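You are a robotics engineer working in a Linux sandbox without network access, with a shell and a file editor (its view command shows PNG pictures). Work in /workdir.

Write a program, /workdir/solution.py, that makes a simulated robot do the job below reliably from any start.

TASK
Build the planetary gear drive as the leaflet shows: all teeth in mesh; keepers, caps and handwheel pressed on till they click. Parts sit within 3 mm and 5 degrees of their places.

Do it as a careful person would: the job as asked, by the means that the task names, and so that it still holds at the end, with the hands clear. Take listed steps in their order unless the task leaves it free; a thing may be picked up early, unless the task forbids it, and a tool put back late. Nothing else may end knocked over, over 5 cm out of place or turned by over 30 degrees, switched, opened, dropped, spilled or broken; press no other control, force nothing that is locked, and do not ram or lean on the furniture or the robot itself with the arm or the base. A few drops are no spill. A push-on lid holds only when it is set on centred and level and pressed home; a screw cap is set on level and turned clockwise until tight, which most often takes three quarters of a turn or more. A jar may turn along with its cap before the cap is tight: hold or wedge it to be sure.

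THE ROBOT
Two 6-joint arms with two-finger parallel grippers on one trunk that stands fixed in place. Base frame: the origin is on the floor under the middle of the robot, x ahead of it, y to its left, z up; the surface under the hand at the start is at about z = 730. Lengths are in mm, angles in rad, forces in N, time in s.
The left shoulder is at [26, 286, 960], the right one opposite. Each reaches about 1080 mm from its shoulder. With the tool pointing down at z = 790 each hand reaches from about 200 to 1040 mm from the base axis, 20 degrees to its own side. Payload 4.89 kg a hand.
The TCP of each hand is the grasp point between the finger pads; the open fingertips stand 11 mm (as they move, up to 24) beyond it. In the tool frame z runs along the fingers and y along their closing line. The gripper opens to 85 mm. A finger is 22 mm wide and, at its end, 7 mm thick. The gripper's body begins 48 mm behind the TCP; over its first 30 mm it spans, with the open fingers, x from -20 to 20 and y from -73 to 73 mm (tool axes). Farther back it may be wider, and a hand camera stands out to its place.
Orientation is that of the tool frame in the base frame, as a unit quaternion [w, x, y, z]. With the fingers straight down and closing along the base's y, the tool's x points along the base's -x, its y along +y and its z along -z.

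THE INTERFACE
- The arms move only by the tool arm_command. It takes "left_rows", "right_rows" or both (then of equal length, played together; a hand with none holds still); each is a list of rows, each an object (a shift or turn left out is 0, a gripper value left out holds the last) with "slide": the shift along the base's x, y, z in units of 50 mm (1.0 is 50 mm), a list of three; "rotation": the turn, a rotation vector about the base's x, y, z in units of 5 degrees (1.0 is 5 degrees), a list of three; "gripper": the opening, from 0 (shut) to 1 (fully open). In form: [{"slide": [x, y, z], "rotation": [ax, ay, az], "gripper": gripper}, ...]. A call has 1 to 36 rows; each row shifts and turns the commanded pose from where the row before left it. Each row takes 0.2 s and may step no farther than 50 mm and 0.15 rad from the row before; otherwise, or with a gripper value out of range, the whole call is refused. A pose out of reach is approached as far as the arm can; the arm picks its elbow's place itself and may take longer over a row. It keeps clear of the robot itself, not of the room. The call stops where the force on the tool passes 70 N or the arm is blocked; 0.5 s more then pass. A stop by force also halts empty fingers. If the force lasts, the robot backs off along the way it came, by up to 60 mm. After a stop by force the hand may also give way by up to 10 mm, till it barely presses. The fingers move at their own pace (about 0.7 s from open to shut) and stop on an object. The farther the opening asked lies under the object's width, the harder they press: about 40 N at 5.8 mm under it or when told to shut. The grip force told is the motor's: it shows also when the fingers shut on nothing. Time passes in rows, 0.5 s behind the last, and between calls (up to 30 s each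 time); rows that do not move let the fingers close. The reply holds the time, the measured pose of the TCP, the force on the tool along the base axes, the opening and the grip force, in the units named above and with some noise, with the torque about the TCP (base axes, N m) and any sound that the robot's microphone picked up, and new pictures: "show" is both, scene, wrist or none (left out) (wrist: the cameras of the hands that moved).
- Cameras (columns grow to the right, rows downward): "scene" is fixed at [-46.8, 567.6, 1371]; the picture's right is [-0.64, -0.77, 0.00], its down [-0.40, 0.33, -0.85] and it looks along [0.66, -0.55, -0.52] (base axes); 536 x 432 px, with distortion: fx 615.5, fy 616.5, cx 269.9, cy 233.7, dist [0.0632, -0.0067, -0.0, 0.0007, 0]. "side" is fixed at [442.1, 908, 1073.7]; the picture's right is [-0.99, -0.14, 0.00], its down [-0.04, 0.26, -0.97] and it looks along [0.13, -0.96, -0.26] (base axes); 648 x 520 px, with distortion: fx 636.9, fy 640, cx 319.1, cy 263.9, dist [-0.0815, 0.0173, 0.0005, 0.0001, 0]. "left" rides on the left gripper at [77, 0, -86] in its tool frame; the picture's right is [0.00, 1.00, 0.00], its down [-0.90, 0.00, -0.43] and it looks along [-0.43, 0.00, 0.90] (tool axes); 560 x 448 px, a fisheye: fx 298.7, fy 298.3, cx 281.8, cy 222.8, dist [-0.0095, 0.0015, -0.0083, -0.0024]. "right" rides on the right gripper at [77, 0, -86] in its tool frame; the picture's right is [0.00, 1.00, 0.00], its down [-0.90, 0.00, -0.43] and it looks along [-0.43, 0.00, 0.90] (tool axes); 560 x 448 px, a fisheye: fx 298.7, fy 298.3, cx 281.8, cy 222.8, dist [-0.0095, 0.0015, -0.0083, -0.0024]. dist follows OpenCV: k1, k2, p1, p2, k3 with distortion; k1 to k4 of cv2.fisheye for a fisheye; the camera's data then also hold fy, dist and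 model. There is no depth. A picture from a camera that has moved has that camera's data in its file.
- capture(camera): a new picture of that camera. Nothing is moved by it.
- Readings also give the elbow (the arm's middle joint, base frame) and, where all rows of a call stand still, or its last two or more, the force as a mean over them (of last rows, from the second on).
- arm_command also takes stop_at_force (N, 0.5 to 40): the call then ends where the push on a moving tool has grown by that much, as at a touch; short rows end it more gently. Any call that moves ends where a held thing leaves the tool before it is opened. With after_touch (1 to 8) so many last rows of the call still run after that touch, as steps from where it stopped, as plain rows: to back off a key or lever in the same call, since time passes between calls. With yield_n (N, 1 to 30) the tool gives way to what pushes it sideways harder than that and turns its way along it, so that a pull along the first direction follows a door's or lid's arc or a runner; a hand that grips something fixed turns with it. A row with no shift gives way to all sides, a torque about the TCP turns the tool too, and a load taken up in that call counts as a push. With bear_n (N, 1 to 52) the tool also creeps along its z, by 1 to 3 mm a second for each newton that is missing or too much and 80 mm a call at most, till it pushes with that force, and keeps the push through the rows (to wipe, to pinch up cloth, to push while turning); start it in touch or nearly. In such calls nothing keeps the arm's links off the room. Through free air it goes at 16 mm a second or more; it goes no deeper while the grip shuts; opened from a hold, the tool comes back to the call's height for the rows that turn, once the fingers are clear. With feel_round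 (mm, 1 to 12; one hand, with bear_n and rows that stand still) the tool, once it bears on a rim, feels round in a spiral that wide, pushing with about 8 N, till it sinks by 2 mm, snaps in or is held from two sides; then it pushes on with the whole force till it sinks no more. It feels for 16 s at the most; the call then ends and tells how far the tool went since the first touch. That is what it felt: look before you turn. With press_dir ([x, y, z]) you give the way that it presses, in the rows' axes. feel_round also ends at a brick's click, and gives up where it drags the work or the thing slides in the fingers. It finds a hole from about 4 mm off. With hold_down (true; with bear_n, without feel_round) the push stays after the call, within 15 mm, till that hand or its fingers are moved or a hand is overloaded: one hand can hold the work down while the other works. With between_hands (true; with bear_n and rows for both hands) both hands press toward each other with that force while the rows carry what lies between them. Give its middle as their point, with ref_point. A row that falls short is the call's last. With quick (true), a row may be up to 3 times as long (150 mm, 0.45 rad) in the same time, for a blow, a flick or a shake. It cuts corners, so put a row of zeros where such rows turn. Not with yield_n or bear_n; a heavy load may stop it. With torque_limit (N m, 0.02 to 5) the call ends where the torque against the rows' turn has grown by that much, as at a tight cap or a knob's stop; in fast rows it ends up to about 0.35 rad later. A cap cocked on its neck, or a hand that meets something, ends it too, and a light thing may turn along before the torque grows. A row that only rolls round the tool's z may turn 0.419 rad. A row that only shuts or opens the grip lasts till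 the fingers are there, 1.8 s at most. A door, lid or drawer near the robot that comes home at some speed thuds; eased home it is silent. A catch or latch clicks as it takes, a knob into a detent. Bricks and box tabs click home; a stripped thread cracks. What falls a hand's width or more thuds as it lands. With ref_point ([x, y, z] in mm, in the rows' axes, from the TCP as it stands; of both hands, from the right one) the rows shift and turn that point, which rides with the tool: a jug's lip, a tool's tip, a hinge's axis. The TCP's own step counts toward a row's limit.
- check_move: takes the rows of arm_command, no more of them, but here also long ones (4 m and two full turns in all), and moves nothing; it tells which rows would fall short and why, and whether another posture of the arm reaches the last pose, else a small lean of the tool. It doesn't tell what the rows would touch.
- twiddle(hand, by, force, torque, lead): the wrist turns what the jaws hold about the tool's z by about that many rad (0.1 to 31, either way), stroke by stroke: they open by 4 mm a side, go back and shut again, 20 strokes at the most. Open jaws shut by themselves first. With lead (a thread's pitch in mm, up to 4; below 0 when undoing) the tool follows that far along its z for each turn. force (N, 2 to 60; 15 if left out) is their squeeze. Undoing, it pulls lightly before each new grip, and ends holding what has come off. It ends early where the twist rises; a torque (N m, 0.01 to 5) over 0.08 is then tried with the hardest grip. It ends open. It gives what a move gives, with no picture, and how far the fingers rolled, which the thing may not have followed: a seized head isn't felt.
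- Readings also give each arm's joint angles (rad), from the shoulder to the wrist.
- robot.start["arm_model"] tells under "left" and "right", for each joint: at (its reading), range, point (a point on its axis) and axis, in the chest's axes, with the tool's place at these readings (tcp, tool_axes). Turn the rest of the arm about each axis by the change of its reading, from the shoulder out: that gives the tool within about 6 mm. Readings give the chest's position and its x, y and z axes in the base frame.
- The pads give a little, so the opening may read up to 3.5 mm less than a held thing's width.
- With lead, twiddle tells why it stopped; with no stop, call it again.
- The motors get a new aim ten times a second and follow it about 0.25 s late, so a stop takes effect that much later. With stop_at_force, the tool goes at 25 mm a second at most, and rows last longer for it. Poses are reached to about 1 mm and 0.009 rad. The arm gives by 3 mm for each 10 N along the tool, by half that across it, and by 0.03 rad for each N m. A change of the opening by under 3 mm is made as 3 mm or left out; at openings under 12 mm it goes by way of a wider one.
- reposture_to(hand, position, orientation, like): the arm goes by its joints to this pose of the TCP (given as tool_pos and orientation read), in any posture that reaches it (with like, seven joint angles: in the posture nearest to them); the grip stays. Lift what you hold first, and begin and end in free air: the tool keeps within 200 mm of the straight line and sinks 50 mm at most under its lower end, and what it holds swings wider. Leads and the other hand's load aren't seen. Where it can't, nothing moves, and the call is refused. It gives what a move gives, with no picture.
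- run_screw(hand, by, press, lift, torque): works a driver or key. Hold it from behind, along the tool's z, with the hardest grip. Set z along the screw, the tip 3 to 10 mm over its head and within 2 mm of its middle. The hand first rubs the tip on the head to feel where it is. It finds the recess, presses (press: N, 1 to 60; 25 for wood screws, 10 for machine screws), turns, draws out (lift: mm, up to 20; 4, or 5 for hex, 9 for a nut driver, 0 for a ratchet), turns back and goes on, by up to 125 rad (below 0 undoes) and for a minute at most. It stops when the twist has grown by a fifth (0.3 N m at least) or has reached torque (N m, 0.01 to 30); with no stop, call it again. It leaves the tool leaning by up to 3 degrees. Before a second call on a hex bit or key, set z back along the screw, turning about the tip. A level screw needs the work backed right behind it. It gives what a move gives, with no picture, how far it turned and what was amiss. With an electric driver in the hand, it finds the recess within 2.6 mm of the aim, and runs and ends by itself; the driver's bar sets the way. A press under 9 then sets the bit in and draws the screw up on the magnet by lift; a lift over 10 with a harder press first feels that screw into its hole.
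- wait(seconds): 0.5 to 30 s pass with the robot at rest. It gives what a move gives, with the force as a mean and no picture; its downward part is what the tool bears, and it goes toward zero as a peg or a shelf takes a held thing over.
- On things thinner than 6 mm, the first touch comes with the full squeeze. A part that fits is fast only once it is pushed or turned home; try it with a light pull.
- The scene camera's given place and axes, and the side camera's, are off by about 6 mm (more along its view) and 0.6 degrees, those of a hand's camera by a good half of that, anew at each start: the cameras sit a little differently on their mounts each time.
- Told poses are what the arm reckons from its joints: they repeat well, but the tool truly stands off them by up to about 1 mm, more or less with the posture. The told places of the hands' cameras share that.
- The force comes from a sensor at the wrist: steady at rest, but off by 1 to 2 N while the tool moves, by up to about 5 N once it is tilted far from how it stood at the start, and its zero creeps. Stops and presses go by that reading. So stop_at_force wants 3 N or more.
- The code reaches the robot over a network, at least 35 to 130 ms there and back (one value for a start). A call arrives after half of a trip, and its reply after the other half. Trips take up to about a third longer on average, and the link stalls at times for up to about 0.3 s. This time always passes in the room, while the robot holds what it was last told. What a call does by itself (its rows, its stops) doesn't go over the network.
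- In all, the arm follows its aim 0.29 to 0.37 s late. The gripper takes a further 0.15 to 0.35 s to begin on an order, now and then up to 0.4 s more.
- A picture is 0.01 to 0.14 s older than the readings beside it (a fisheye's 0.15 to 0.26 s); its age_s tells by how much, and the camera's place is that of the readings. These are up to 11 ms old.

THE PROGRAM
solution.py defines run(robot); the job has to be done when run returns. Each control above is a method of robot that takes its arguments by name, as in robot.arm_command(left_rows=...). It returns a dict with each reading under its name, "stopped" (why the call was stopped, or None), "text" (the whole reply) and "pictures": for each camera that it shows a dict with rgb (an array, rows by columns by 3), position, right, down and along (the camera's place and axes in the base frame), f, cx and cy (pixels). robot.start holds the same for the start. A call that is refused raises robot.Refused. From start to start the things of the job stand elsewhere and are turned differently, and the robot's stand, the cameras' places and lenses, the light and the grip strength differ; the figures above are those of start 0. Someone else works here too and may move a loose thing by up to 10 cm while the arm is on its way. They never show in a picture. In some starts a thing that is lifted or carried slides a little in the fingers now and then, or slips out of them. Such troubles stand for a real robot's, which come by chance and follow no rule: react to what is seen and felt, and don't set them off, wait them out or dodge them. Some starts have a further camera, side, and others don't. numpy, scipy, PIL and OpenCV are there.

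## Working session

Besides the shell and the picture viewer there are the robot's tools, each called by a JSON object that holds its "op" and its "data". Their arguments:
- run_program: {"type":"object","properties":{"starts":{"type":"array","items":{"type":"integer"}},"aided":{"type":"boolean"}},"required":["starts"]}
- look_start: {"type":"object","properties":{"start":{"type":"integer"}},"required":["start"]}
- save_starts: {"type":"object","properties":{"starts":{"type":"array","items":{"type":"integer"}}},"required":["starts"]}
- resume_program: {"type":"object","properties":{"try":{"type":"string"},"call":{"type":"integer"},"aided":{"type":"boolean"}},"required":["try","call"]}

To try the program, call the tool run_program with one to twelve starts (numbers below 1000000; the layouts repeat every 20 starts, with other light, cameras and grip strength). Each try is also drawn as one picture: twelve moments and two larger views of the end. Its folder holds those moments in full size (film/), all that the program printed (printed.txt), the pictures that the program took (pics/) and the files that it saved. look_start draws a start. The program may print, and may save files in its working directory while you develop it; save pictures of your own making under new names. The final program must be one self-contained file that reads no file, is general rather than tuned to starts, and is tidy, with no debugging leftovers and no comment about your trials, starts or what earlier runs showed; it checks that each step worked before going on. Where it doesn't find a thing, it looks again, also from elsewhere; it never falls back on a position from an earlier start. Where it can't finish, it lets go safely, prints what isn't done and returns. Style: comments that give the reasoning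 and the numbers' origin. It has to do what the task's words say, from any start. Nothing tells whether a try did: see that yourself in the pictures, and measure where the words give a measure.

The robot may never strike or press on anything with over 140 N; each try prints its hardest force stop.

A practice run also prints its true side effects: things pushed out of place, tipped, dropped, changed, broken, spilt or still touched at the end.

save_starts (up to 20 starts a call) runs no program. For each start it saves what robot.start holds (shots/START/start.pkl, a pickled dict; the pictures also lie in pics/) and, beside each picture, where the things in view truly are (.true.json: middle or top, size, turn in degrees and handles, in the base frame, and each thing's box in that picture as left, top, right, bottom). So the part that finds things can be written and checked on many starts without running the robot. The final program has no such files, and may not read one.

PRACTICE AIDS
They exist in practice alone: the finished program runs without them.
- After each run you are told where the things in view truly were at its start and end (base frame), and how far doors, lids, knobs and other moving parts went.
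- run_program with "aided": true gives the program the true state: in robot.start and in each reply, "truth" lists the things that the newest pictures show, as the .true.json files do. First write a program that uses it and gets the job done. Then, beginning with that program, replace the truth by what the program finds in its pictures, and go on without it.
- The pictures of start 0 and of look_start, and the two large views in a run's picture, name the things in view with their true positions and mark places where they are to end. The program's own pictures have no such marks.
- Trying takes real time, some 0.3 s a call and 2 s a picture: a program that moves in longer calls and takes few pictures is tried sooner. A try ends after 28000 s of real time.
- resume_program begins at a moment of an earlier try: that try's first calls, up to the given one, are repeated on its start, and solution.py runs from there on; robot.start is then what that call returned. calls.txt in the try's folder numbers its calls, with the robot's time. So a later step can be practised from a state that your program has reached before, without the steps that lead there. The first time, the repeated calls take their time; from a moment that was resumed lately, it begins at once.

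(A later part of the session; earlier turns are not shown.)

View /workdir/v/a.png

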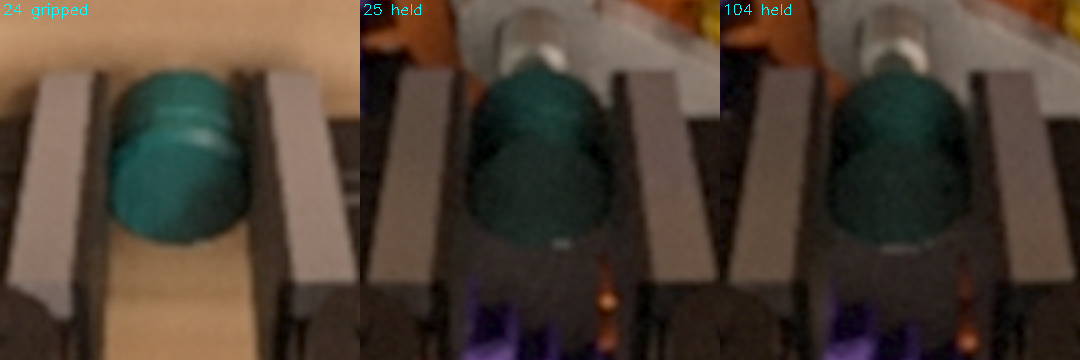

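```bash
cd /workdir && wc -l src/*.py && cat src/g_job.py
```

```text
   41 src/a_head.py
   80 src/b_kit.py
  234 src/c_view.py
  160 src/d_find.py
  164 src/d_stray.py
  220 src/e_hand.py
   75 src/f_bench.py
  613 src/g_job.py
 1587 total
# ---------------------------------------------------------------------------------------------
# The job
# ---------------------------------------------------------------------------------------------

# The leaflet's steps: kind and pose in the plate's frame. With 12, 15 and 42 teeth all are in mesh when
# the sun has a tooth, and the ring a gap, toward each planet, and each planet has a tooth pointing outward.
STEPS = ([('bearing', (*pin, 0, 0)) for pin in [(0, 0)] + PINS] + [('planet', (*pin, 0, 0)) for pin in PINS]
         + [('sun', (0, 0, 0, 0)), ('ring', (0, 0, 0, PERIOD['ring'] / 2))] + [('keeper', (*pin, 0, 0)) for pin in KEEPER_PINS]
         + [('carrier', (0, 0, 11.5, 0))] + [('cap', (*pin, 22.5, 0)) for pin in PINS] + [('wheel', (0, 0, 24, 0))])
SNAPS = ('keeper', 'cap', 'wheel')
# Width between the pads, the fingertips' height over the part's underside, the TCP's distance from its middle.
# The sun is taken by its shaft, the ring by its wall, a keeper by its head (above the ring), and the
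# carrier from the end of one arm to the notch between the other two, which centres it.
GRIP = {'bearing': (22, 2.5, 0), 'planet': (49.5, 2.5, 0.3), 'sun': (15.5, 18, 0), 'ring': (15.2, 2.5, 67.4),
        'keeper': (26, 14, 0), 'carrier': (64.7, 2.5, 17.3), 'cap': (16, 2.5, 0), 'wheel': (43, 3, 0)}
CLEAR = TABLE + 52              # above all loose parts (35) and the caps on the drive (44)
# How high over its seat a part first meets a pin or another part.
MOUTH = {'bearing': 32, 'planet': 12, 'sun': 12, 'ring': 12, 'keeper': 12, 'carrier': 23, 'cap': 10, 'wheel': 11}
PLAY = 6.0                      # between each pad and the part as the open fingers come down


def grips(part, sides=(1, -1)):
    """The ways to hold a part: which finger is the outer one, and the hand's pose."""
    width, tips, offset = GRIP[part.kind]
    for side in sides:
        for way in part.pose[3] + np.arange(0, 2 * PI - 0.01, PERIOD.get(part.kind, 10 * DEG)):
            yaw = wrap(way - side * PI / 2)
            if abs(yaw) < 92 * DEG:
                yield side, np.r_[part.pose[:3] + offset * heading(way) + [0, 0, tips + tip_reach(width)], yaw]


def finger_room(pos, axes, width, play, clutter):
    """The least distance from the opened fingers, which thicken toward the hand, to points above their tips."""
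    x, y, z = ((clutter - pos) @ axes).T
    up = z + tip_reach(width)
    beyond = np.maximum(width / 2 - np.abs(y), np.abs(y) - (width / 2 + play + 7 + 0.4 * np.maximum(up, 0)))
    beside = np.abs(x) - FINGER_HALF
    distance = np.hypot(np.maximum(beyond, 0), np.maximum(beside, 0)) + np.minimum(np.maximum(beyond, beside), 0)
    return float(np.min(distance, where=up > -1, initial=50))


class StrayGrip:
    """A way to take a stray and to set it down nearer to upright.

    The closing line has to be level and across the part's axis; leaning the hand then tips the part.
    """
    MOST_LEAN = 45 * DEG        # a little farther, and the camera meets the table

    def __init__(self, stray, point, width, yaw, lean, shallow, aside, play):
        self.width, self.yaw, self.lean, self.play = width, yaw, lean, play
        self.axes = hand_axes(yaw, lean)
        # The fingertips reach 5 mm past the point. Where things are in the way, they stay higher or to one side.
        self.pos = point + self.axes @ [aside, 0, tip_reach(width) - 5] + [0, 0, shallow]
        self.lowest = self.pos[2] - tip_reach(width) * np.cos(lean) - FINGER_HALF * abs(np.sin(lean))
        tilt = np.arctan2(stray.axes[:, 2] @ heading(yaw), stray.axes[2, 2])
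        upright = lean + (tilt + PI / 4) % (PI if stray.kind in TWO_SIDED else 2 * PI) - PI / 4
        # What tilt is left, the part loses by its weight, or else in a further turn.
        self.last_lean = float(np.clip(upright, -self.MOST_LEAN, self.MOST_LEAN))
        self.cost = 4 * abs(upright - self.last_lean) + abs(lean) + 0.25 * (shallow + abs(aside)) + 3 / play


def stray_grips(stray, middle_yaw):
    """All grips worth weighing, and the points of the stray itself that the fingers must miss."""
    kind, up = stray.kind, stray.axes[2, 2]
    width, _, offset = GRIP[kind]
    level, own = HEIGHT[kind] / 2, np.zeros((0, 3))
    # A part of two drums is held by the thin one only while that is on top.
    if kind == 'keeper':
        width, level, own = (15, 6.5, arc(12, 13, 36)[:, :3]) if up < -0.8 else (26, 17, own)
    if kind == 'sun':
        width, level, own = (15.5, 24, arc(17, 12, 36)[:, :3]) if up > 0.8 else (40, 6, own)
    found = []
    for way in np.arange(0, 2 * PI - 0.01, PERIOD['carrier'] if kind == 'carrier' else 6 * DEG):
        across = stray.axes @ heading(way)
        if abs(across[2]) > (0.5 if kind == 'carrier' else 0.3):
            continue
        point = stray.put(offset * heading(way) + [0, 0, level])
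        for side in (1, -1) if offset > 1 else (1,):
            swing = wrap(np.arctan2(across[1], across[0]) - side * PI / 2 - middle_yaw)
            yaw = middle_yaw + np.clip(swing, -165 * DEG, 165 * DEG)
            leaning = itertools.product(np.array([-45, -30, -15]) * DEG, range(8), [0], (PLAY, 3))
            straight = itertools.product([0.0], range(0, 8, 2), range(-8, 9, 2), (PLAY, 3, 1.5))
            for choice in itertools.chain(leaning, straight):
                grip = StrayGrip(stray, point, width, yaw, *choice)
                grip.cost += 6 * abs(across[2]) + 0.2 * abs(swing)
                if grip.lowest > TABLE + 1.5:
                    found.append(grip)
    return found, stray.put(own)


class Job:
    def __init__(self, robot):
        self.robot = robot
        self.hands = [Hand(robot, 'left'), Hand(robot, 'right')]
        self.bench = Bench()
        self.plate = None
        self.built = []             # the parts on the plate, in its frame
        self.last_seen = None       # where the part of the present step was last known to be
        self.slides = 0             # how often it was seen to slide in the fingers

    # -- moving about

    def fits(self, hand, pos, yaw, opening, lean, margin):
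        """Whether the arm reaches a pose and keeps a margin from the big things there."""
        return (hand.stretch(pos, hand_axes(yaw, lean)) < 0.99
                and self.bench.headroom(hand.hull(pos, yaw, opening, lean)) > margin)

    def take_turn(self, hand):
        """Only one hand is over the table at a time; the other waits high up before its shoulder."""
        for other in self.hands:
            if other is not hand and not other.parked:
                self.park(other)
        hand.parked = False

    def park(self, hand):
        self.travel(hand, np.array([400, 380 * hand.sign, 1000.0]), 0.0)
        hand.parked = True

    def travel(self, hand, pos, yaw, opening=None, lean=0.0):
        """Goes to a pose above the parts. If the leaflet or a wall is in the way, it draws back from that first."""
        def room(pose):
            return self.bench.headroom(hand.hull(pose[:3], pose[3], max(hand.width(), opening or 0), pose[4]))

        def least_room(way):
            return min(room(pose) for a, b in zip(way, way[1:]) for pose in np.linspace(a, b, 12))

        start, end = np.r_[hand.pos, hand.yaw, hand.lean], np.r_[pos, yaw, lean]
        needed = min(12, room(start) - 4, room(end) - 4)
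        way = [start, end]
        if least_room(way) < needed:
            shifts = [back * np.array(d) for back in range(40, 240, 40) for d in ([1, 0, 0, 0, 0], [0, hand.sign, 0, 0, 0])]
            way = max(([start, start - shift, end - shift, end] for shift in shifts), key=lambda way: min(least_room(way), needed))
        for pose in way[1:]:
            hand.go(pose[:3], yaw=pose[3], lean=pose[4], opening=opening, rest=int(pose is end))

    def look_down(self, hand, place, height):
        """A picture from above a place, or from as little aside as reach, leaflet and wall allow."""
        self.take_turn(hand)
        over = np.r_[place[:2], TABLE + height] - tool_axes(0) @ CAMERA_AT
        home = np.array([250, hand.shoulder[1], over[2]]) - over
        for shift in np.arange(0, 400, 10):
            for pos in (over - [shift, 0, 0], over + shift * home / np.linalg.norm(home), over - [0, shift * hand.sign, 0]):
                if self.fits(hand, pos, 0.0, 85, 0.0, 15):
                    self.travel(hand, pos, 0.0, 85)
                    return hand.look()
        raise Trouble('no place to look from')

    # -- getting ready

    def search_plate(self):
        """The plate's rough pose, from the first pictures or else from high above the table."""
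        for hand in self.hands:
            plate = find_plate(hand.view_of(self.robot.start['pictures'][hand.side]))
            if plate is not None:
                return plate
        for hand in self.hands:
            for place in ((500, 0), (400, 150 * hand.sign), (600, 250 * hand.sign)):
                plate = find_plate(self.look_down(hand, place, 400))
                if plate is not None:
                    return plate
        raise Trouble('the base plate was not found')

    def prepare(self, hand):
        """Touches the plate for the hand's true height, then calibrates its camera on the plate's edges."""
        self.take_turn(hand)
        bare = put([-55, -55, tip_reach(30)], np.r_[self.plate[:3], wrap(self.plate[3], PI)])     # no pin or bracket here
        hand.go(bare + [0, 0, 120], yaw=0.0, opening=30, rest=0)
        hand.go(bare + [0, 0, 12])
        if not hand.sink(bare[2] - 10, 4, step=2):
            raise Trouble('the plate was not felt')
        change = hand.reading()[0][2] - tip_reach(hand.width()) - self.plate[2]
        hand.lift += change
        hand.pos[2] -= change
        hand.go(hand.pos + [0, 0, 70], rest=0)
        TAG[0] = 'cal'  #DEV
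        views = []
        # Several turns and heights tell the camera's shift from its tilt.
        for x, y, z, yaw in ((-60, 0, 160, 0), (-60, -70, 180, 0), (0, -65, 180, 90), (-60, 70, 180, 0),
                             (0, 65, 180, -90), (-60, 0, 250, 0), (40, 0, 250, 0)):
            pos = self.plate[:3] + [x, y, z] - tool_axes(yaw * DEG) @ CAMERA_AT
            while hand.stretch(pos) > 0.99:
                pos += [-5, 5 * hand.sign, 0]
            hand.go(pos, yaw=yaw * DEG, opening=85)
            views.append(hand.look())
        hand.calibrate(views, self.plate)
        self.plate = hand.plate

    def scan(self, hand, place, height):
        """Looks down on a place and notes the loose parts. Returns the picture's map and those parts."""
        ground = Ground(self.look_down(hand, place, height), hand.plate)
        return ground, self.bench.add(ground.parts())

    def lookouts(self, sign):
        """Six pictures from 300 mm over these places cover one half of the table."""
        return [self.plate[:2] + [x, y * sign] for x, y in ((60, 110), (-110, 110), (-270, 110), (-270, 330), (-110, 330), (60, 330))]

    def survey(self, hand):
        TAG[0] = 'survey'  #DEV
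        for place in self.lookouts(hand.sign):
            self.bench.take_in(self.scan(hand, place, 300)[0])

    # -- strays

    def nearer_hand(self, place):
        """The hand that reaches a place better; the one that is out already has a small lead."""
        return min(self.hands, key=lambda hand: hand.stretch(np.r_[place[:2], TABLE]) + 0.08 * hand.parked)

    def known(self, hand, loose):
        return [Part(part.kind, compose(hand.plate, part.pose)) for part in self.built] + loose

    def examine(self, hand, kind, place, loose):
        """Four pictures from all round a place. Returns the stray there, or None."""
        TAG[0] = 'round'  #DEV
        height = 165 + RADIUS[kind]
        grounds = [Ground(self.look_down(hand, place[:2] + height * np.array(shift), height), hand.plate, 1.3)
                   for shift in ((-0.15, 0), (-0.15, 0.65), (-0.75, 0), (-0.15, -0.65))]
        known = self.known(hand, loose)
        stray, score = fit_stray(kind, [Witness(ground, kind, place, known) for ground in grounds], place, known)
        return stray if score > 0.5 and not self.bench.foreign[self.bench.cells(stray.middle)] else None

    def search(self, kind, loose):
        """Looks for a part that is none of the known ones: where it was last, on the plate, then everywhere."""
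        lookouts = sorted(self.lookouts(1) + self.lookouts(-1), key=lambda place: apart(place, self.last_seen))
        between = [place + [60, 70 * np.sign(place[1] - self.plate[1])] for place in lookouts]
        examined = []
        for place in [self.last_seen[:2] - [40, 0], self.plate[:2] - [50, 0]] + lookouts + between:
            hand = self.nearer_hand(place + [60, 0])
            TAG[0] = 'search'  #DEV
            ground = self.scan(hand, place, 270)[0]
            like = ground.unexplained(kind, self.known(hand, loose))
            like[self.bench.foreign[self.bench.cells(ground.points)]] = 0
            blobs = ground.blobs(kind, like, 0.25)
            log('blobs', place, [(p[:2].round().tolist(), round(s, 2)) for p, s in blobs])  #DEV
            for guess, _ in blobs[:3]:
                if all(apart(guess, other) > 10 for other in examined):
                    examined.append(guess)
                    hand = self.nearer_hand(guess)
                    stray = self.examine(hand, kind, guess, loose)
                    if stray:
                        return hand, stray
        return None

    def recover(self, kind):
        """Finds the part of the present step again and sees to it that it stands upright on the table."""
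        wanted = {other for other, _ in STEPS[len(self.built):]}
        loose = [part for part in self.bench.loose if part.kind in wanted]
        for _ in range(8):
            found = self.search(kind, loose)
            if not found:
                return
            hand, stray = found
            self.bench.loose = list(loose)
            self.last_seen = stray.middle
            if stray.stands(hand.plate):
                self.bench.add([stray.as_part()])
                return
            self.move_stray(hand, stray)

    def free_spot(self, hand, kind, grip, held):
        """The hand's pose for setting a stray down on its own side, with room for the part and the leaning hand.

        It leans toward the outside: that keeps the wrist's links level, and so off the table.
        """
        yaw = -hand.sign * PI / 2
        axes = hand_axes(yaw, grip.last_lean)
        room = self.bench.room(hand.plate)

        def merit(spot):
            pos = spot + [0, 0, 12] - axes @ held
            hull = hand.hull(pos, yaw, grip.width + 2 * PLAY, grip.last_lean)
            low = hull[hull[:, 2] < CLEAR]
            return (min(room[self.bench.cells(spot)] - RADIUS[kind] - 15, room[self.bench.cells(low)].min(), 40)
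< truncated lines 283-334 >
...:2], high], grip.yaw, opening, grip.lean)
        hand.go(hand.at_height(grip.pos[2] + RADIUS[kind] / 2 + 25))
        if hand.sink(grip.pos[2], 6, step=3) and hand.pos[2] > grip.pos[2] + 2:
            raise Trouble('a finger met something beside the %s' % kind)
        got = hand.grip(grip.width - 9)
        TAG[0] = 'straygrip'  #DEV
        hand.look()  #DEV
        if abs(got - grip.width) > 4:
            hand.grip(opening)
            raise Trouble('the fingers closed to %.0f mm on the %s' % (got, kind))
        held = (stray.middle - grip.pos) @ grip.axes
        pose = self.free_spot(hand, kind, grip, held)
        hand.load = Part(kind, [*(held - [0, 0, HEIGHT[kind] / 2]), 0])
        hand.taken_from = np.r_[pose[:2], TABLE - hand.load.pose[2], pose[3]]
        hand.go(hand.at_height(high), step=15, rest=0)
        self.travel(hand, np.r_[pose[:2], high], pose[3], lean=grip.last_lean)
        hand.sink(pose[2] + HEIGHT[kind] / 2 + min(RADIUS[kind], 25) + 5, 6, step=4)
        hand.sink(pose[2], 4)
        self.last_seen = hand.pos + hand_axes(hand.yaw, hand.lean) @ held
        log('set down', self.last_seen, hand.force())  #DEV
        self.let_go(hand, 4)

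    # -- taking a part

    def hand_for(self, part, place):
        return min(self.hands, key=lambda hand: hand.stretch(part.pose) + hand.stretch(compose(self.plate, place.pose)))

    def locate(self, place):
        """Finds a loose part for this place and measures it from above. Returns hand, part and map."""
        for _ in range(8):
            if not any(part.kind == place.kind for part in self.bench.loose):
                self.recover(place.kind)
            guess = max((part for part in self.bench.loose if part.kind == place.kind), key=lambda part: part.quality, default=None)
            if guess is None:
                break
            self.last_seen = guess.pose
            hand = self.hand_for(guess, place)
            self.bench.forget(guess.pose, 15)
            TAG[0] = 'over'  #DEV
            ground, parts = self.scan(hand, guess.pose, 280 if place.kind == 'ring' else 225)
            # The lamp's glare can wash out a part's colour; where one is known to be, clear edges are enough.
            pose, edges = fit_part(ground.view, place.kind, guess.pose, 3)
            if edges > LEAST_EDGES[place.kind] + 0.15:
                parts.append(Part(place.kind, pose))
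            for part in parts:
                if part.kind == place.kind and apart(part.pose, guess.pose) < 15:
                    self.bench.forget(part.pose, 10)
                    return hand, part, ground
            log('NOT AT', guess.pose)  #DEV
        raise GiveUp('no %s was found' % place.kind)

    def drive(self, plate):
        """Points on all that stands on the plate."""
        pins = [arc(4, 32, 12, pin)[:, :3] for pin in PINS] + [arc(4, 10.5, 12, pin)[:, :3] for pin in [(0, 0)] + KEEPER_PINS]
        return put(np.vstack(pins + [part.outline() for part in self.built]), plate)

    def best_grip(self, hand, part, clutter, play, sides=(1, -1)):
        """The grip with room for the fingers and the hand, and otherwise with the wrist turned least."""
        width = GRIP[part.kind][0]

        def merit(grip):
            pose = grip[1]
            headroom = self.bench.headroom(hand.hull(pose[:3], pose[3], width + 2 * play))
            return (min(finger_room(pose[:3], turn(pose[3]), width, play, clutter), 5) + min(headroom - 15, 0) / 2
                    - abs(pose[3]) - 500 * max(hand.stretch(pose[:3]) - 0.98, 0))

        grip = max(grips(part, sides), key=merit)
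        log('grip', part.kind, grip[0], grip[1], 'merit', merit(grip))  #DEV
        return grip

    def pick(self, hand, part, ground):
        """Takes a part off the table and notes how it sits in the fingers. Returns the grip's side."""
        width = GRIP[part.kind][0]
        points = ground.points[ground.shown & (ground.wood < 0.5)]
        clutter = np.vstack([points[(part.outside(points) > 6) & (off_plate(points, hand.plate) > -3)] + [0, 0, 6],
                             self.drive(hand.plate)])
        side, pose = self.best_grip(hand, part, clutter, PLAY)
        opening = width + 2 * PLAY
        if not self.fits(hand, pose[:3], pose[3], opening, 0.0, 4):
            self.move_stray(hand, Stray(part.kind, part.pose[:3] + [0, 0, HEIGHT[part.kind] / 2], turn(part.pose[3])))
            raise Trouble('the %s first had to be fetched with the hand leaning' % part.kind)
        self.travel(hand, np.r_[pose[:2], CLEAR + tip_reach(opening)], pose[3], opening)
        TAG[0] = 'hover'  #DEV
        near, score = fit_part(hand.look(), part.kind, part.pose, 4)
        log('hover', part.kind, part.pose, 'near-over', near - part.pose, score)  #DEV
        if score < 0.8 * LEAST_EDGES[part.kind] or apart(near, part.pose) > 2.5:
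            raise Trouble('the %s is no longer where it was seen' % part.kind)
        pose[:2] += (near - part.pose)[:2] / 2
        hand.go(np.r_[pose[:2], hand.pos[2]], rest=0)
        if hand.sink(pose[2], 6, step=4):
            raise Trouble('a finger met something beside the %s' % part.kind)
        got = hand.grip(width - 9)          # the full squeeze comes at 5.8 mm under the width
        TAG[0] = 'gripped'  #DEV
        view = hand.look()
        held, score = fit_part(view, part.kind, near, 4)
        log('gripped', got, 'held', relative(view.hand, held), 'moved', held - near, score)  #DEV
        if abs(got - width) > 2.5:
            hand.grip(opening)
            raise Trouble('the fingers closed to %.0f mm on the %s' % (got, part.kind))
        hand.load, hand.taken_from = Part(part.kind, relative(view.hand, held), score), np.r_[hand.pos, hand.yaw]
        hand.go(hand.at_height(CLEAR - hand.load.pose[2]), step=25, rest=0)
        return side

    # -- setting it on

    def hand_pose(self, hand, goal, yaw):
        """The hand's pose, nearest to this yaw, that puts the held part at the goal."""
        held = hand.load
        if held.kind in PERIOD:
            yaw += wrap(goal[3] - held.pose[3] - yaw, PERIOD[held.kind])
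        return np.r_[goal[:3] - turn(yaw) @ held.pose[:3], yaw]

    def check_hold(self, hand, view):
        """One picture can't tell a slide downward from one sideways, so a part that slid is taken anew."""
        kind = hand.load.kind
        expected = compose(view.hand, hand.load.pose)
        close_score = fit_part(view, kind, expected, 0)[1]
        wide, wide_score = fit_part(view, kind, expected, 6)
        shifted = apart(wide, expected) > 1.2 or abs(wrap(wide[3] - expected[3], PERIOD.get(kind, PI))) > 2 * DEG
        log('held', relative(view.hand, wide) - hand.load.pose, wide_score, close_score, hand.width())  #DEV
        # In shade over the dark plate, a part's edges can be less than half as clear as on the table.
        slid = close_score < 0.3 * hand.load.quality or (shifted and wide_score > close_score + 0.04)
        # If it seems to slide time after time, the picture is at fault, and feel has to do.
        self.slides += slid
        if abs(hand.width() - GRIP[kind][0]) > 2.5 or (slid and self.slides < 3):
            raise Trouble('the %s slid in the fingers' % kind)

    def lower(self, hand, seat):
        """Lowers the held part with a light push, and a firmer one after a catch on a chamfer. Returns the gap left."""
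        gap = np.inf
        for force in (8, 14, 14, 14):
            hand.sink(seat - 10, force)
            before, gap = gap, hand.reading()[0][2] - seat
            log('seat gap', gap, hand.force())  #DEV
            if gap < 1.5 or before - gap < 0.7 or hand.clicked:
                break
        return gap

    def set_on(self, hand, place, side):
        kind = place.kind
        goal = compose(hand.plate, place.pose)
        yaw = self.best_grip(hand, Part(kind, goal), self.drive(hand.plate), 3, (side,))[1][3]
        pose = self.hand_pose(hand, goal, yaw)
        self.travel(hand, np.r_[pose[:2], hand.pos[2]], pose[3])
        TAG[0] = 'held'  #DEV
        view = hand.look()
        self.check_hold(hand, view)
        pose = self.hand_pose(hand, compose(hand.plate_in(view), place.pose), yaw)
        hand.go(pose[:3] + [0, 0, MOUTH[kind] + 3], yaw=pose[3], step=10)
        log('aim', pose, 'reading-aim', hand.reading()[0] - pose[:3], 'plate change', hand.plate_in(view) - hand.plate)  #DEV
        slack = 3.5 if kind in SNAPS else 2.5       # a snap fit stands up to 2.5 mm high before the press
        gap = self.lower(hand, pose[2])
        if gap > slack and not hand.clicked:
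            TAG[0] = 'stuck'  #DEV
            hand.look()  #DEV
            hand.bear([{'slide': [0, 0, 0]}] * 5, 12, feel_round=2.5)
            gap = self.lower(hand, pose[2])
        log('seated', kind, hand.reading()[0] - pose[:3])  #DEV
        if gap > slack and not hand.clicked:
            raise Trouble('the %s stuck %.0f mm above its seat' % (kind, gap))
        hand.taken_from, self.last_seen = None, goal        # from here on it stays, whatever happens
        if kind in SNAPS and not hand.clicked:
            hand.sink(pose[2] - 20, 20)             # a weak grip holds about this much
            log('pressed', kind, hand.reading()[0] - pose[:3], hand.clicked)  #DEV
        self.let_go(hand, 3)

    def let_go(self, hand, play):
        hand.grip(min(hand.width() + 2 * play, 85))
        hand.load = None
        hand.go(hand.at_height(CLEAR + 8 + tip_reach(hand.width())), step=25)

    def press(self, hand, place):
        """Presses a snap fit home with the shut fingertips."""
        top = put(place.pose[:3] + [0, 0, HEIGHT[place.kind] + tip_reach(0)], hand.plate)
        above = np.r_[top[:2], CLEAR + 8 + tip_reach(0)]
        self.travel(hand, above, hand.yaw, 0)
        hand.sink(top[2] - 20, 38)                  # push fits take up to 30 N
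        log('fingertips', hand.reading()[0] - top, hand.clicked)  #DEV
        hand.go(above, step=25)
        if not hand.clicked:
            raise Trouble('the %s did not click' % place.kind)

    def sits(self, hand, place):
        """Whether a slanted picture shows the part at its place. One that stands high would seem shifted in it."""
        view = hand.look()
        goal = compose(hand.plate_in(view), place.pose)
        seen, edges = fit_part(view, place.kind, goal, 4)
        colour = Ground(view, hand.plate).colour_at(Part(place.kind, seen))
        log('after', place.kind, relative(goal, seen), edges, colour)  #DEV
        # The planets' teeth have to stand right for the sun and the ring; those show their mesh by going down.
        askew = place.kind == 'planet' and abs(wrap(seen[3] - goal[3], PERIOD['planet'])) > 4 * DEG
        return (apart(seen, goal) < 2.5 and not askew and edges > 0.7 * LEAST_EDGES[place.kind]
                and (colour > 0.3 or place.kind in GREY))

    def sits_after_all(self, hand, place):
        """A second look, with open fingers: a part that slipped just over its pin may have dropped home."""
        self.take_turn(hand)
        self.travel(hand, put(place.pose[:3] * [1, 1, 0] + [0, 0, 90], hand.plate), 0.0, 85)
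        return self.sits(hand, place)

    # -- the steps

    def make_free(self, hand):
        """After a trouble the hand rises, and what it still holds goes back to the table."""
        if hand.load and hand.width() < hand.asked + 3:
            # The loss is felt half a second late, so the part lies up to 100 mm back along the way.
            here = np.r_[hand.pos, hand.yaw]
            way = 0 * here if hand.taken_from is None else hand.taken_from - here
            self.last_seen = compose(here + way * 100 / max(np.linalg.norm(way[:2]), 100), hand.load.pose)
            hand.load = None
        if hand.load and (hand.clicked or hand.taken_from is None):     # a pull on it would lift the whole plate
            self.let_go(hand, 3)
        lowest = hand.load.pose[2] - 5 if hand.load else -tip_reach(hand.width())
        if hand.pos[2] + lowest < CLEAR:
            hand.go(hand.at_height(CLEAR - lowest), step=15)
        if hand.load:
            back = hand.taken_from
            self.travel(hand, np.r_[back[:2], hand.pos[2]], back[3])
            if not hand.sink(back[2] + 12, 6, step=4):
                hand.sink(back[2] - 6, 4)
            self.last_seen = compose(back, hand.load.pose)
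            self.let_go(hand, PLAY)

    def attempt(self, place, again):
        """One step of the leaflet. After a trouble it first finds out what became of the part."""
        hand = min(self.hands, key=lambda hand: hand.parked)
        if again:
            self.make_free(hand)
        if not (again and self.sits_after_all(hand, place)):
            if again:
                self.recover(place.kind)
            hand, part, ground = self.locate(place)
            self.set_on(hand, place, self.pick(hand, part, ground))
            TAG[0] = 'after'  #DEV
            if not self.sits(hand, place) and not hand.clicked:
                raise Trouble('the %s is not seen at its place' % place.kind)
        if place.kind in SNAPS and not hand.clicked:
            self.press(hand, place)

    def fit(self, place):
        self.last_seen, self.slides = self.plate, 0
        for hand in self.hands:
            hand.clicked = False
        for count in range(10):
            try:
                self.attempt(place, again=count > 0)
                self.built.append(place)
                return
            except Trouble as trouble:
                print('Step %d: %s.' % (len(self.built) + 1, str(trouble)[:150]))
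                log('TROUBLE', trouble)  #DEV
                TAG[0] = 'trouble'  #DEV
                [h.look() for h in self.hands if not h.parked]  #DEV
        raise GiveUp('the %s could not be fitted' % place.kind)

    def build(self):
        self.plate = self.search_plate()
        for hand in self.hands:
            self.prepare(hand)
            self.survey(hand)
        self.bench.find_big_things()
        self.bench.find_foreign_things()
        log('loose', len(self.bench.loose), [(p.kind, p.pose[:2].round().tolist()) for p in self.bench.loose])  #DEV
        self.assemble()

    def assemble(self):
        for kind, pose in STEPS[len(self.built):]:
            checkpoint(self, len(self.built))  #DEV
            self.fit(Part(kind, pose))

    def leave(self):
        """Puts down what is still held and takes both hands clear of the work."""
        for hand in self.hands:
            try:
                self.make_free(hand)
                if not hand.parked:
                    self.park(hand)
            except (Trouble, GiveUp) as trouble:
                print('While leaving: %s.' % trouble)


def run(robot):
    job = Job(robot)
    try:
        job.build()
    except (Trouble, GiveUp) as reason:
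        print('Stopped: %s. Not fitted: %s.' % (reason, ', '.join(kind for kind, _ in STEPS[len(job.built):])))
    else:
        print('The drive is built.')
    job.leave()
```

```bash
cd /workdir && sed -n 268,345p src/g_job.py
```

```text
        def merit(spot):
            pos = spot + [0, 0, 12] - axes @ held
            hull = hand.hull(pos, yaw, grip.width + 2 * PLAY, grip.last_lean)
            low = hull[hull[:, 2] < CLEAR]
            return (min(room[self.bench.cells(spot)] - RADIUS[kind] - 15, room[self.bench.cells(low)].min(), 40)
                    + 10 * min(self.bench.headroom(hull) - 30, 0) - 1000 * max(hand.stretch(pos, axes) - 0.9, 0)
                    - 0.02 * apart(spot, grip.pos))

        spots = [np.array([x, y * hand.sign, TABLE]) for x in range(400, 721, 20) for y in range(100, 421, 20)]
        spot = max(spots, key=merit)
        log('spot', spot, merit(spot))  #DEV
        return np.r_[spot - axes @ held, yaw]

    def stray_grip(self, hand, stray, clutter):
        """The grip with room for fingers and wrist that brings a stray nearest to upright, and the fingers' room."""
        choices, own = stray_grips(stray, hand.wrist(stray.middle)[0])
        clutter = np.vstack([own, clutter])
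        rooms = np.array([finger_room(grip.pos, grip.axes, grip.width, grip.play, clutter) for grip in choices])
        merits = np.minimum(rooms, 2) + 10 * np.minimum(rooms - 0.5, 0) - [grip.cost for grip in choices]
        for k in np.argsort(-merits):
            grip = choices[k]
            if self.fits(hand, grip.pos, grip.yaw, grip.width + 2 * grip.play, grip.lean, 12):
                log('stray grip', grip.pos, np.degrees([grip.yaw, grip.lean, grip.last_lean]), grip.width, grip.play, 'cost', grip.cost, 'room', rooms[k])  #DEV
                return grip, rooms[k]
        raise GiveUp('the %s lies where the fingers cannot take it' % stray.kind)

    def drag(self, hand, stray, clutter):
        """Draws a cap that fell between the gears into the open, with the shut fingertips on its top.

        Returns False if there is no more room nearby.
        """
        walls = clutter[clutter[:, 2] > stray.middle[2], :2]
        shifts = [way * heading(a) for way in range(0, 17, 2) for a in np.arange(0, 360, 15) * DEG]
        shift = max(shifts, key=lambda shift: np.linalg.norm(walls - (stray.middle + shift)[:2], axis=1).min(initial=25))
        log('drag', shift)  #DEV
        if np.linalg.norm(shift) < 3:
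            return False
        top = stray.middle + [0, 0, RADIUS['cap'] + tip_reach(0)]
        above = np.r_[top[:2], CLEAR + tip_reach(0)]
        self.travel(hand, above, max(np.arange(-90, 90, 15) * DEG, key=lambda yaw: finger_room(top, turn(yaw), 0, 0, clutter)), 0)
        hand.sink(top[2] - 6, 3)
        hand.go(hand.pos + shift - [0, 0, 1], step=2)       # 1 mm deeper presses with 3 N
        hand.go(above + shift, step=15)
        return True

    def move_stray(self, hand, stray):
        """Takes a stray to a free spot of the table, and turns it toward upright on the way."""
        kind = stray.kind
        flat = np.mgrid[-80:81:5, -100:101:5, :1].reshape(3, -1).T
        clutter = np.vstack([self.drive(hand.plate), put(flat, hand.plate)] + [part.outline() for part in self.bench.loose])
        clutter = clutter[np.linalg.norm(clutter - stray.middle, axis=1) < RADIUS[kind] + 50]
        grip, room = self.stray_grip(hand, stray, clutter)
        if kind == 'cap' and room < 1 and self.drag(hand, stray, clutter):
            return
        opening = grip.width + 2 * grip.play
        high = CLEAR + 55           # a part on edge hangs this far down
        self.travel(hand, np.r_[grip.pos[:2], high], grip.yaw, opening, grip.lean)
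        hand.go(hand.at_height(grip.pos[2] + RADIUS[kind] / 2 + 25))
        if hand.sink(grip.pos[2], 6, step=3) and hand.pos[2] > grip.pos[2] + 2:
            raise Trouble('a finger met something beside the %s' % kind)
        got = hand.grip(grip.width - 9)
        TAG[0] = 'straygrip'  #DEV
        hand.look()  #DEV
        if abs(got - grip.width) > 4:
            hand.grip(opening)
            raise Trouble('the fingers closed to %.0f mm on the %s' % (got, kind))
        held = (stray.middle - grip.pos) @ grip.axes
        pose = self.free_spot(hand, kind, grip, held)
        hand.load = Part(kind, [*(held - [0, 0, HEIGHT[kind] / 2]), 0])
        hand.taken_from = np.r_[pose[:2], TABLE - hand.load.pose[2], pose[3]]
        hand.go(hand.at_height(high), step=15, rest=0)
        self.travel(hand, np.r_[pose[:2], high], pose[3], lean=grip.last_lean)
        hand.sink(pose[2] + HEIGHT[kind] / 2 + min(RADIUS[kind], 25) + 5, 6, step=4)
        hand.sink(pose[2], 4)
        self.last_seen = hand.pos + hand_axes(hand.yaw, hand.lean) @ held
        log('set down', self.last_seen, hand.force())  #DEV
        self.let_go(hand, 4)
```

```bash
cd /workdir && cat src/a_head.py src/b_kit.py src/e_hand.py
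```

```text
"""Builds the planetary gear drive with two arms and their hand cameras.

The leaflet's order: four bearings, three planets, the sun, the ring, two keepers, the carrier,
three caps, the handwheel.

Each hand first calibrates its camera on the base plate and surveys its side of the table. Every
part is then measured from close by, gripped, measured again in the fingers together with the
plate, set on by feel and checked in a new picture. A step that fails is begun again.

Lengths are in mm and angles in rad. A pose is (x, y, z of the underside, yaw) in the base frame.
"""
import itertools

import cv2
import numpy as np
from scipy.optimize import least_squares
from scipy.spatial.transform import Rotation

PI = np.pi
DEG = PI / 180


def turn(angle):
    """Matrix of a turn about the vertical."""
    c, s = np.cos(angle), np.sin(angle)
    return np.array([[c, -s, 0], [s, c, 0], [0, 0, 1]])


def heading(angle):
    return np.array([np.cos(angle), np.sin(angle), 0.0])


def wrap(angle, period=2 * PI):
    return (angle + period / 2) % period - period / 2


def apart(a, b):
    """Level distance between two places."""
    return float(np.hypot(a[0] - b[0], a[1] - b[1]))


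# ---------------------------------------------------------------------------------------------
# The kit. Its sizes were measured in calibrated close-up pictures of the parts.
# An outline is an array of edge points: x, y, z and the level normal nx, ny, in the part's frame.
# ---------------------------------------------------------------------------------------------

def arc(radius, z, count, centre=(0, 0), start=0.0, sweep=2 * PI):
    a = start + sweep * (np.arange(count) + 0.5) / count
    return np.c_[centre[0] + radius * np.cos(a), centre[1] + radius * np.sin(a),
                 np.full(count, float(z)), np.cos(a), np.sin(a)]


def line(a, b, z, count):
    """Points from a to b; the normal points to the right of that way."""
    a, b = np.array(a, float), np.array(b, float)
    t = (np.arange(count)[:, None] + 0.5) / count
    normal = np.array([b[1] - a[1], a[0] - b[0]]) / np.linalg.norm(b - a)
    return np.c_[a + t * (b - a), np.full(count, float(z)), np.tile(normal, (count, 1))]


def ribbed(radius, z):
    """The handwheel's rim: 24 ribs, 0.9 mm deep."""
    a = 2 * PI * (np.arange(120) + 0.5) / 120
    r = radius + 0.45 * np.cos(24 * a)
    normal = a + np.arctan(24 * 0.45 * np.sin(24 * a) / r)
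    return np.c_[r * np.cos(a), r * np.sin(a), np.full(120, float(z)), np.cos(normal), np.sin(normal)]


def around(count, *pieces):
    """The pieces and their mirror images, repeated all round."""
    half = np.vstack(pieces)
    both = np.vstack([half, half * [1, -1, 1, 1, -1]])
    turns = [turn(2 * PI * k / count)[:2, :2].T for k in range(count)]
    return np.vstack([np.c_[both[:, :2] @ m, both[:, 2], both[:, 3:] @ m] for m in turns])


ORBIT = 40.5                    # from the plate's middle to the three tall pins
PINS = [ORBIT * heading(a * DEG)[:2] for a in (0, 120, -120)]
KEEPER_PINS = [(0, 83), (0, -83)]
OUTLINE = {
    'bearing': np.vstack([arc(9.1, 11, 48), arc(5.9, 11, 32), arc(10.8, 10.8, 24), arc(4.3, 11, 12)]),
    'planet': np.vstack([arc(11.4, 11.8, 60),
                         around(15, line((19.5, 1.7), (22.5, 1.4), 11.3, 2), line((22.5, 1.4), (24.7, 0.5), 11.3, 1),
                                arc(19, 12, 1, start=7 * DEG, sweep=5 * DEG))]),
    'sun': np.vstack([arc(7.6, 34.6, 60),
                      around(12, line((15, 1.6), (18, 1.4), 11.3, 2), line((18, 1.4), (20.3, 0.5), 11.3, 1),
                             arc(14.3, 12.5, 1, start=9 * DEG, sweep=6 * DEG))]),
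    'ring': np.vstack([arc(74.8, 11.8, 168),
                       around(42, line((61, 0.5), (66, 2.2), 11.5, 2), arc(66.7, 12, 1, start=3 * DEG, sweep=DEG))]),
    'keeper': arc(13.1, 19.8, 64),
    'carrier': np.vstack([arc(8.8, 11, 30),
                          around(3, line((13.5, 7.5), (34, 7.5), 11, 10), arc(14.4, 11, 3, start=35 * DEG, sweep=25 * DEG),
                                 arc(9.2, 11, 9, (ORBIT, 0), sweep=120 * DEG), arc(4.4, 11, 7, (ORBIT, 0), sweep=PI))]),
    'cap': arc(7.8, 11.7, 48),
    'wheel': ribbed(21.2, 15.6),
}
# Lower edges, which show only on the camera's side. With them a slanted view can't mistake one rim for another.
FOOT = {
    'bearing': arc(10.9, 0.3, 40),
    'planet': around(15, line((22.5, 1.4), (19.5, 1.7), 0.7, 2), line((24.7, 0.5), (22.5, 1.4), 0.7, 2)),
    'sun': np.vstack([arc(7.8, 13, 40), around(12, line((18, 1.4), (15, 1.6), 0.7, 2), line((20.3, 0.5), (18, 1.4), 0.7, 2))]),
    'ring': arc(75, 0.2, 168),
    'keeper': arc(13.1, 13, 64),
    'carrier': around(3, line((34, 7.5), (13.5, 7.5), 0.3, 10)),
    'cap': arc(8, 0.2, 48),
    'wheel': ribbed(21.4, 0.3),
}
PERIOD = {'planet': 2 * PI / 15, 'sun': 2 * PI / 12, 'ring': 2 * PI / 42, 'carrier': 2 * PI / 3, 'wheel': 2 * PI / 24}
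HEIGHT = {'bearing': 11, 'planet': 12, 'sun': 35, 'ring': 12, 'keeper': 21, 'carrier': 11, 'cap': 13, 'wheel': 16}
RADIUS = {'bearing': 11, 'planet': 25, 'sun': 20.6, 'ring': 75, 'keeper': 13, 'carrier': 49.7, 'cap': 8, 'wheel': 21.6}
# The least edge score that counts as the part. It is higher where other grey things come close.
LEAST_EDGES = {'bearing': 0.38, 'planet': 0.35, 'sun': 0.3, 'ring': 0.3, 'keeper': 0.6, 'carrier': 0.52, 'cap': 0.35, 'wheel': 0.35}
GREY = ('bearing', 'keeper', 'carrier')     # like the plate
TABLE = 730.0                   # the task's figure; each hand refines it by a touch
PLATE_HALF = np.array([80.0, 100.0])
PLATE_THICK = 8.0
PLATE_EDGE = np.vstack([line((80, -68), (80, 68), 0, 68), line((-80, 68), (-80, -68), 0, 68),
                        line((48, 100), (-48, 100), 0, 48), line((-48, -100), (48, -100), 0, 48)])
LABEL = np.array([-68.0, 75.0, 0.0])    # the white lettering, which tells the plate's two ends apart


# ---------------------------------------------------------------------------------------------
# The arms
# ---------------------------------------------------------------------------------------------

# From the arm model: the left arm's shoulder axis, the wrist's offsets, and the 817 mm of links, slightly bent.
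SHOULDER = np.array([60.0, 420.0, 960.0])
WRIST = (242.0, 100.0, 127.0)
REACH = 808.0
HOUSING = 50.0                  # how far a wrist joint's housing stands out


class Trouble(Exception):
    """A step did not go as planned. The hand is made free and the step is begun again."""


class GiveUp(Exception):
    """Trying again would not help."""


def hand_axes(yaw, lean=0.0):
    """The hand's frame (z up along the fingers), leaned about the closing line toward the camera's side, and turned."""
    c, s = np.cos(lean), np.sin(lean)
    return turn(yaw) @ np.array([[c, 0, -s], [0, 1, 0], [s, 0, c]])


def tool_axes(yaw, lean=0.0):
    return hand_axes(yaw, lean) @ TOOL_DOWN


class Hand:
    """One arm. Rows are relative to the commanded pose, which no reading tells, so it is tracked here."""

    def __init__(self, robot, side):
        self.robot, self.side = robot, side
        self.sign = 1 if side == 'left' else -1
        self.shoulder = SHOULDER * [1, self.sign, 1]
        self.reply = robot.start
        self.lift = 0.0             # told height minus true height over the table, found by touch
        self.mount = np.zeros(6)
        self.edge_bias = 0.0
        self.plate = None           # the plate's pose as this arm reckons it
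        self.pos, self.axes = self.reading()
        self.yaw, self.lean = float(np.arctan2(-self.axes[0, 1], self.axes[1, 1])), 0.0
        self.asked = self.width()
        self.load = None            # the held part, its pose in the hand's frame
        self.taken_from = None      # the hand's pose where it took that part
        self.parked = False
        self.clicked = False
        self.was_blocked = False

    def reading(self):
        w, x, y, z = self.reply[self.side + '_orientation']
        return np.array(self.reply[self.side + '_tool_pos']) - [0, 0, self.lift], Rotation.from_quat([x, y, z, w]).as_matrix()

    def width(self):
        return float(self.reply[self.side + '_gripper_width'])

    def force(self):
        return np.array(self.reply[self.side + '_ft_force'], float)

    def wrist(self, pos, axes=np.eye(3)):
        """The arm's heading, and its three wrist joints from the hand back to the forearm's end."""
        first = pos[:3] + WRIST[0] * axes[:, 2]
        x, y, _ = first - self.shoulder
        way = np.arctan2(y, x) + self.sign * np.arcsin(min(WRIST[2] / np.hypot(x, y), 1))
        left = heading(way + PI / 2)
        back = np.cross(axes[:, 2], left)
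        second = first + WRIST[1] * back / np.linalg.norm(back)
        return way, np.array([first, second, second + WRIST[2] * self.sign * left])

    def stretch(self, pos, axes=np.eye(3)):
        """How far the arm has to reach out for this pose, as a share of what it can."""
        return float(np.linalg.norm(self.wrist(pos, axes)[1][2] - self.shoulder) / REACH)

    def hull(self, pos, yaw, opening, lean=0.0):
        """Points on the outside of the fingers, the gripper's body, the camera, the load and the wrist."""
        corners = np.array([[11, opening / 2 + 7, -tip_reach(opening)], [14, opening / 2 + 25, 15], [20, 73, 48]])
        points = [corners * [a, b, 1] for a in (1, -1) for b in (1, -1)]
        points += [arc(45, 85, 8)[:, :3], arc(60, 140, 8)[:, :3], arc(30, 65, 8, (-CAMERA_AT[0], 0))[:, :3]]
        if self.load:
            points.append(self.load.outline()[::8] - [0, 0, 8])
        axes = hand_axes(yaw, lean)
        housings = self.wrist(pos, axes)[1][:, None] + HOUSING * np.vstack([np.eye(3), -np.eye(3)])
        return np.vstack([np.vstack(points) @ axes.T + pos, *housings])

    def send(self, rows, **options):
        try:
            self.reply = self.robot.arm_command(**{self.side + '_rows': rows}, **options)
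        except self.robot.Refused as reason:
            raise Trouble('a move was refused: %s' % reason)
        self.clicked |= any(line.startswith('heard') and ('snap' in line or 'click' in line)
                            for line in self.reply['text'].splitlines())
        note(self, rows, options)  #DEV

    def follow(self, share):
        """Draws the tracked pose toward the reading, which scatters by 0.3 mm about the commanded one."""
        pos, axes = self.reading()
        self.pos = self.pos + share * (pos - self.pos)
        off = Rotation.from_matrix(axes @ self.axes.T).as_rotvec()
        self.axes = Rotation.from_rotvec(share * off).as_matrix() @ self.axes
        if share == 1:
            self.yaw += wrap(np.arctan2(-axes[0, 1], axes[1, 1]) - self.yaw)
            self.lean = float(np.arctan2(axes[:, 2] @ heading(self.yaw), -axes[2, 2]))

    def move(self, pos=None, yaw=None, lean=None, opening=None, step=40.0, rest=1, **options):
        """Goes straight to a pose. Returns False if the call was stopped."""
        pos = self.pos if pos is None else np.array(pos, float)
        yaw = self.yaw if yaw is None else yaw
        lean = self.lean if lean is None else lean
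        count = int(max(1, np.ceil(np.linalg.norm(pos - self.pos) / step),
                        np.ceil(np.hypot(yaw - self.yaw, lean - self.lean) / 0.13)))
        rows, axes = [], self.axes
        for k in np.arange(1, count + 1) / count:
            following = tool_axes(self.yaw + k * (yaw - self.yaw), self.lean + k * (lean - self.lean))
            rotation = Rotation.from_matrix(following @ axes.T).as_rotvec() / (5 * DEG)
            rows.append({'slide': ((pos - self.pos) / count / 50).tolist(), 'rotation': rotation.tolist()})
            axes = following
        if opening is not None:
            self.asked = opening
            rows[0]['gripper'] = float(np.clip(opening / 85, 0, 1))
        rows += [{'slide': [0, 0, 0]}] * rest       # lets the arm, which follows 0.35 s late, come to rest
        for first in range(0, len(rows), 36):
            self.send(rows[first:first + 36], **options)
            if self.reply['stopped']:
                break
        if self.reply['stopped']:
            return False
        self.pos, self.axes, self.yaw, self.lean = pos, axes, yaw, lean
        return True

    def fail(self):
        """Lets the arm come to rest after a stop, takes up its pose anew and reports the trouble."""
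        reason = self.reply['stopped'] or 'it fell short'
        self.send([{'slide': [0, 0, 0]}] * 4)
        self.follow(1)
        if self.was_blocked and 'blocked' in reason:
            raise GiveUp('something unseen is in the way of the %s arm' % self.side)
        self.was_blocked |= 'blocked' in reason
        raise Trouble('the %s arm: %s' % (self.side, reason))

    def go(self, pos=None, **options):
        """A move through free air, which has to arrive."""
        if not self.move(pos, **options) or np.linalg.norm(self.reading()[0] - self.pos) > 4:
            self.fail()
        self.follow(0.3)

    def sink(self, z, force, step=1.5):
        """Goes straight down to z or to a touch, 1.5 mm a row: the stop comes 0.3 s late. Returns whether it touched."""
        if self.move(self.at_height(z), step=step, stop_at_force=force):
            return False
        if 'as much as was asked' not in self.reply['stopped']:
            self.fail()
        # After a touch the commanded pose stays on the line of the rows.
        self.pos = self.at_height(self.reading()[0][2])
        return True

    def bear(self, rows, force, **options):
        """Runs rows while pushing down. That leaves the commanded pose deep; a touch brings it back."""
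        self.send(rows, bear_n=force, **options)
        self.follow(1)
        self.sink(self.pos[2] - 10, 4)
        self.follow(1)

    def at_height(self, z):
        return np.r_[self.pos[:2], z]

    def grip(self, opening):
        """A row that only works the fingers lasts till they are there. Returns the opening reached."""
        self.asked = opening
        self.send([{'gripper': float(np.clip(opening / 85, 0, 1))}])
        return self.width()

    def view_of(self, picture):
        picture = dict(picture, position=np.array(picture['position']) - [0, 0, self.lift])
        return View(picture, self.width(), self.mount)

    def look(self):
        # The picture is up to 0.26 s older than its pose, so the arm has to have stood still that long.
        self.send([{'slide': [0, 0, 0]}], show='wrist')
        keep(self, self.reply['pictures'][self.side])  #DEV
        return self.view_of(self.reply['pictures'][self.side])

    def plate_in(self, view):
        """The plate's pose in this picture. Its brackets leave it 1 mm of play, and the arm errs by as much."""
        spread = np.array([0.6, 0.6, 0.3, 0.004])

        def errors(change):
            return np.r_[0.3 * (edge_errors(view, self.plate + change * spread, edges) + self.edge_bias), 0.15 * change]

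        change = np.zeros(4)
        for reach in (4, 2):
            edges = plate_edges(view, self.plate + change * spread, reach)
            change = least_squares(errors, change, bounds=(-3, 3), loss='cauchy', f_scale=0.05 * reach).x
        return self.plate + change * spread

    def calibrate(self, views, plate):
        """Finds the camera's true seat on the hand, and the plate, from pictures of the plate's edges."""
        def unpack(x):
            for view in views:
                view.set_mount(x[:6] * [1, 1, 1, 0.01, 0.01, 0.01])
            return np.array([x[6], x[7], plate[2], 0.01 * x[8]])

        def errors(x):
            pose = unpack(x)
            # The last terms hold the mount near its told place and the blur's edge shift near zero.
            return np.concatenate([edge_errors(v, pose, e) + x[9] for v, e in zip(views, edges)] + [0.05 * x[:6], x[9:]])

        x = np.r_[np.zeros(6), plate[:2], 100 * plate[3], 0]
        for reach in (20, 10, 5, 3, 2):
            pose = unpack(x)
            edges = [plate_edges(view, pose, reach) for view in views]
            x = least_squares(errors, x, loss='cauchy', f_scale=reach / 6).x
        misfit = np.abs(errors(x))
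        log('cal', self.side, x.round(2), len(misfit), np.median(misfit).round(2), self.lift)  #DEV
        if len(misfit) < 60 * len(views) or np.median(misfit) > 0.5:
            raise Trouble("the plate's edges don't fit the pictures")
        self.plate, self.mount, self.edge_bias = unpack(x), x[:6] * [1, 1, 1, 0.01, 0.01, 0.01], x[9]
        self.plate = max((self.plate, self.plate + [0, 0, 0, PI]), key=lambda pose: lettering(views, pose))
```

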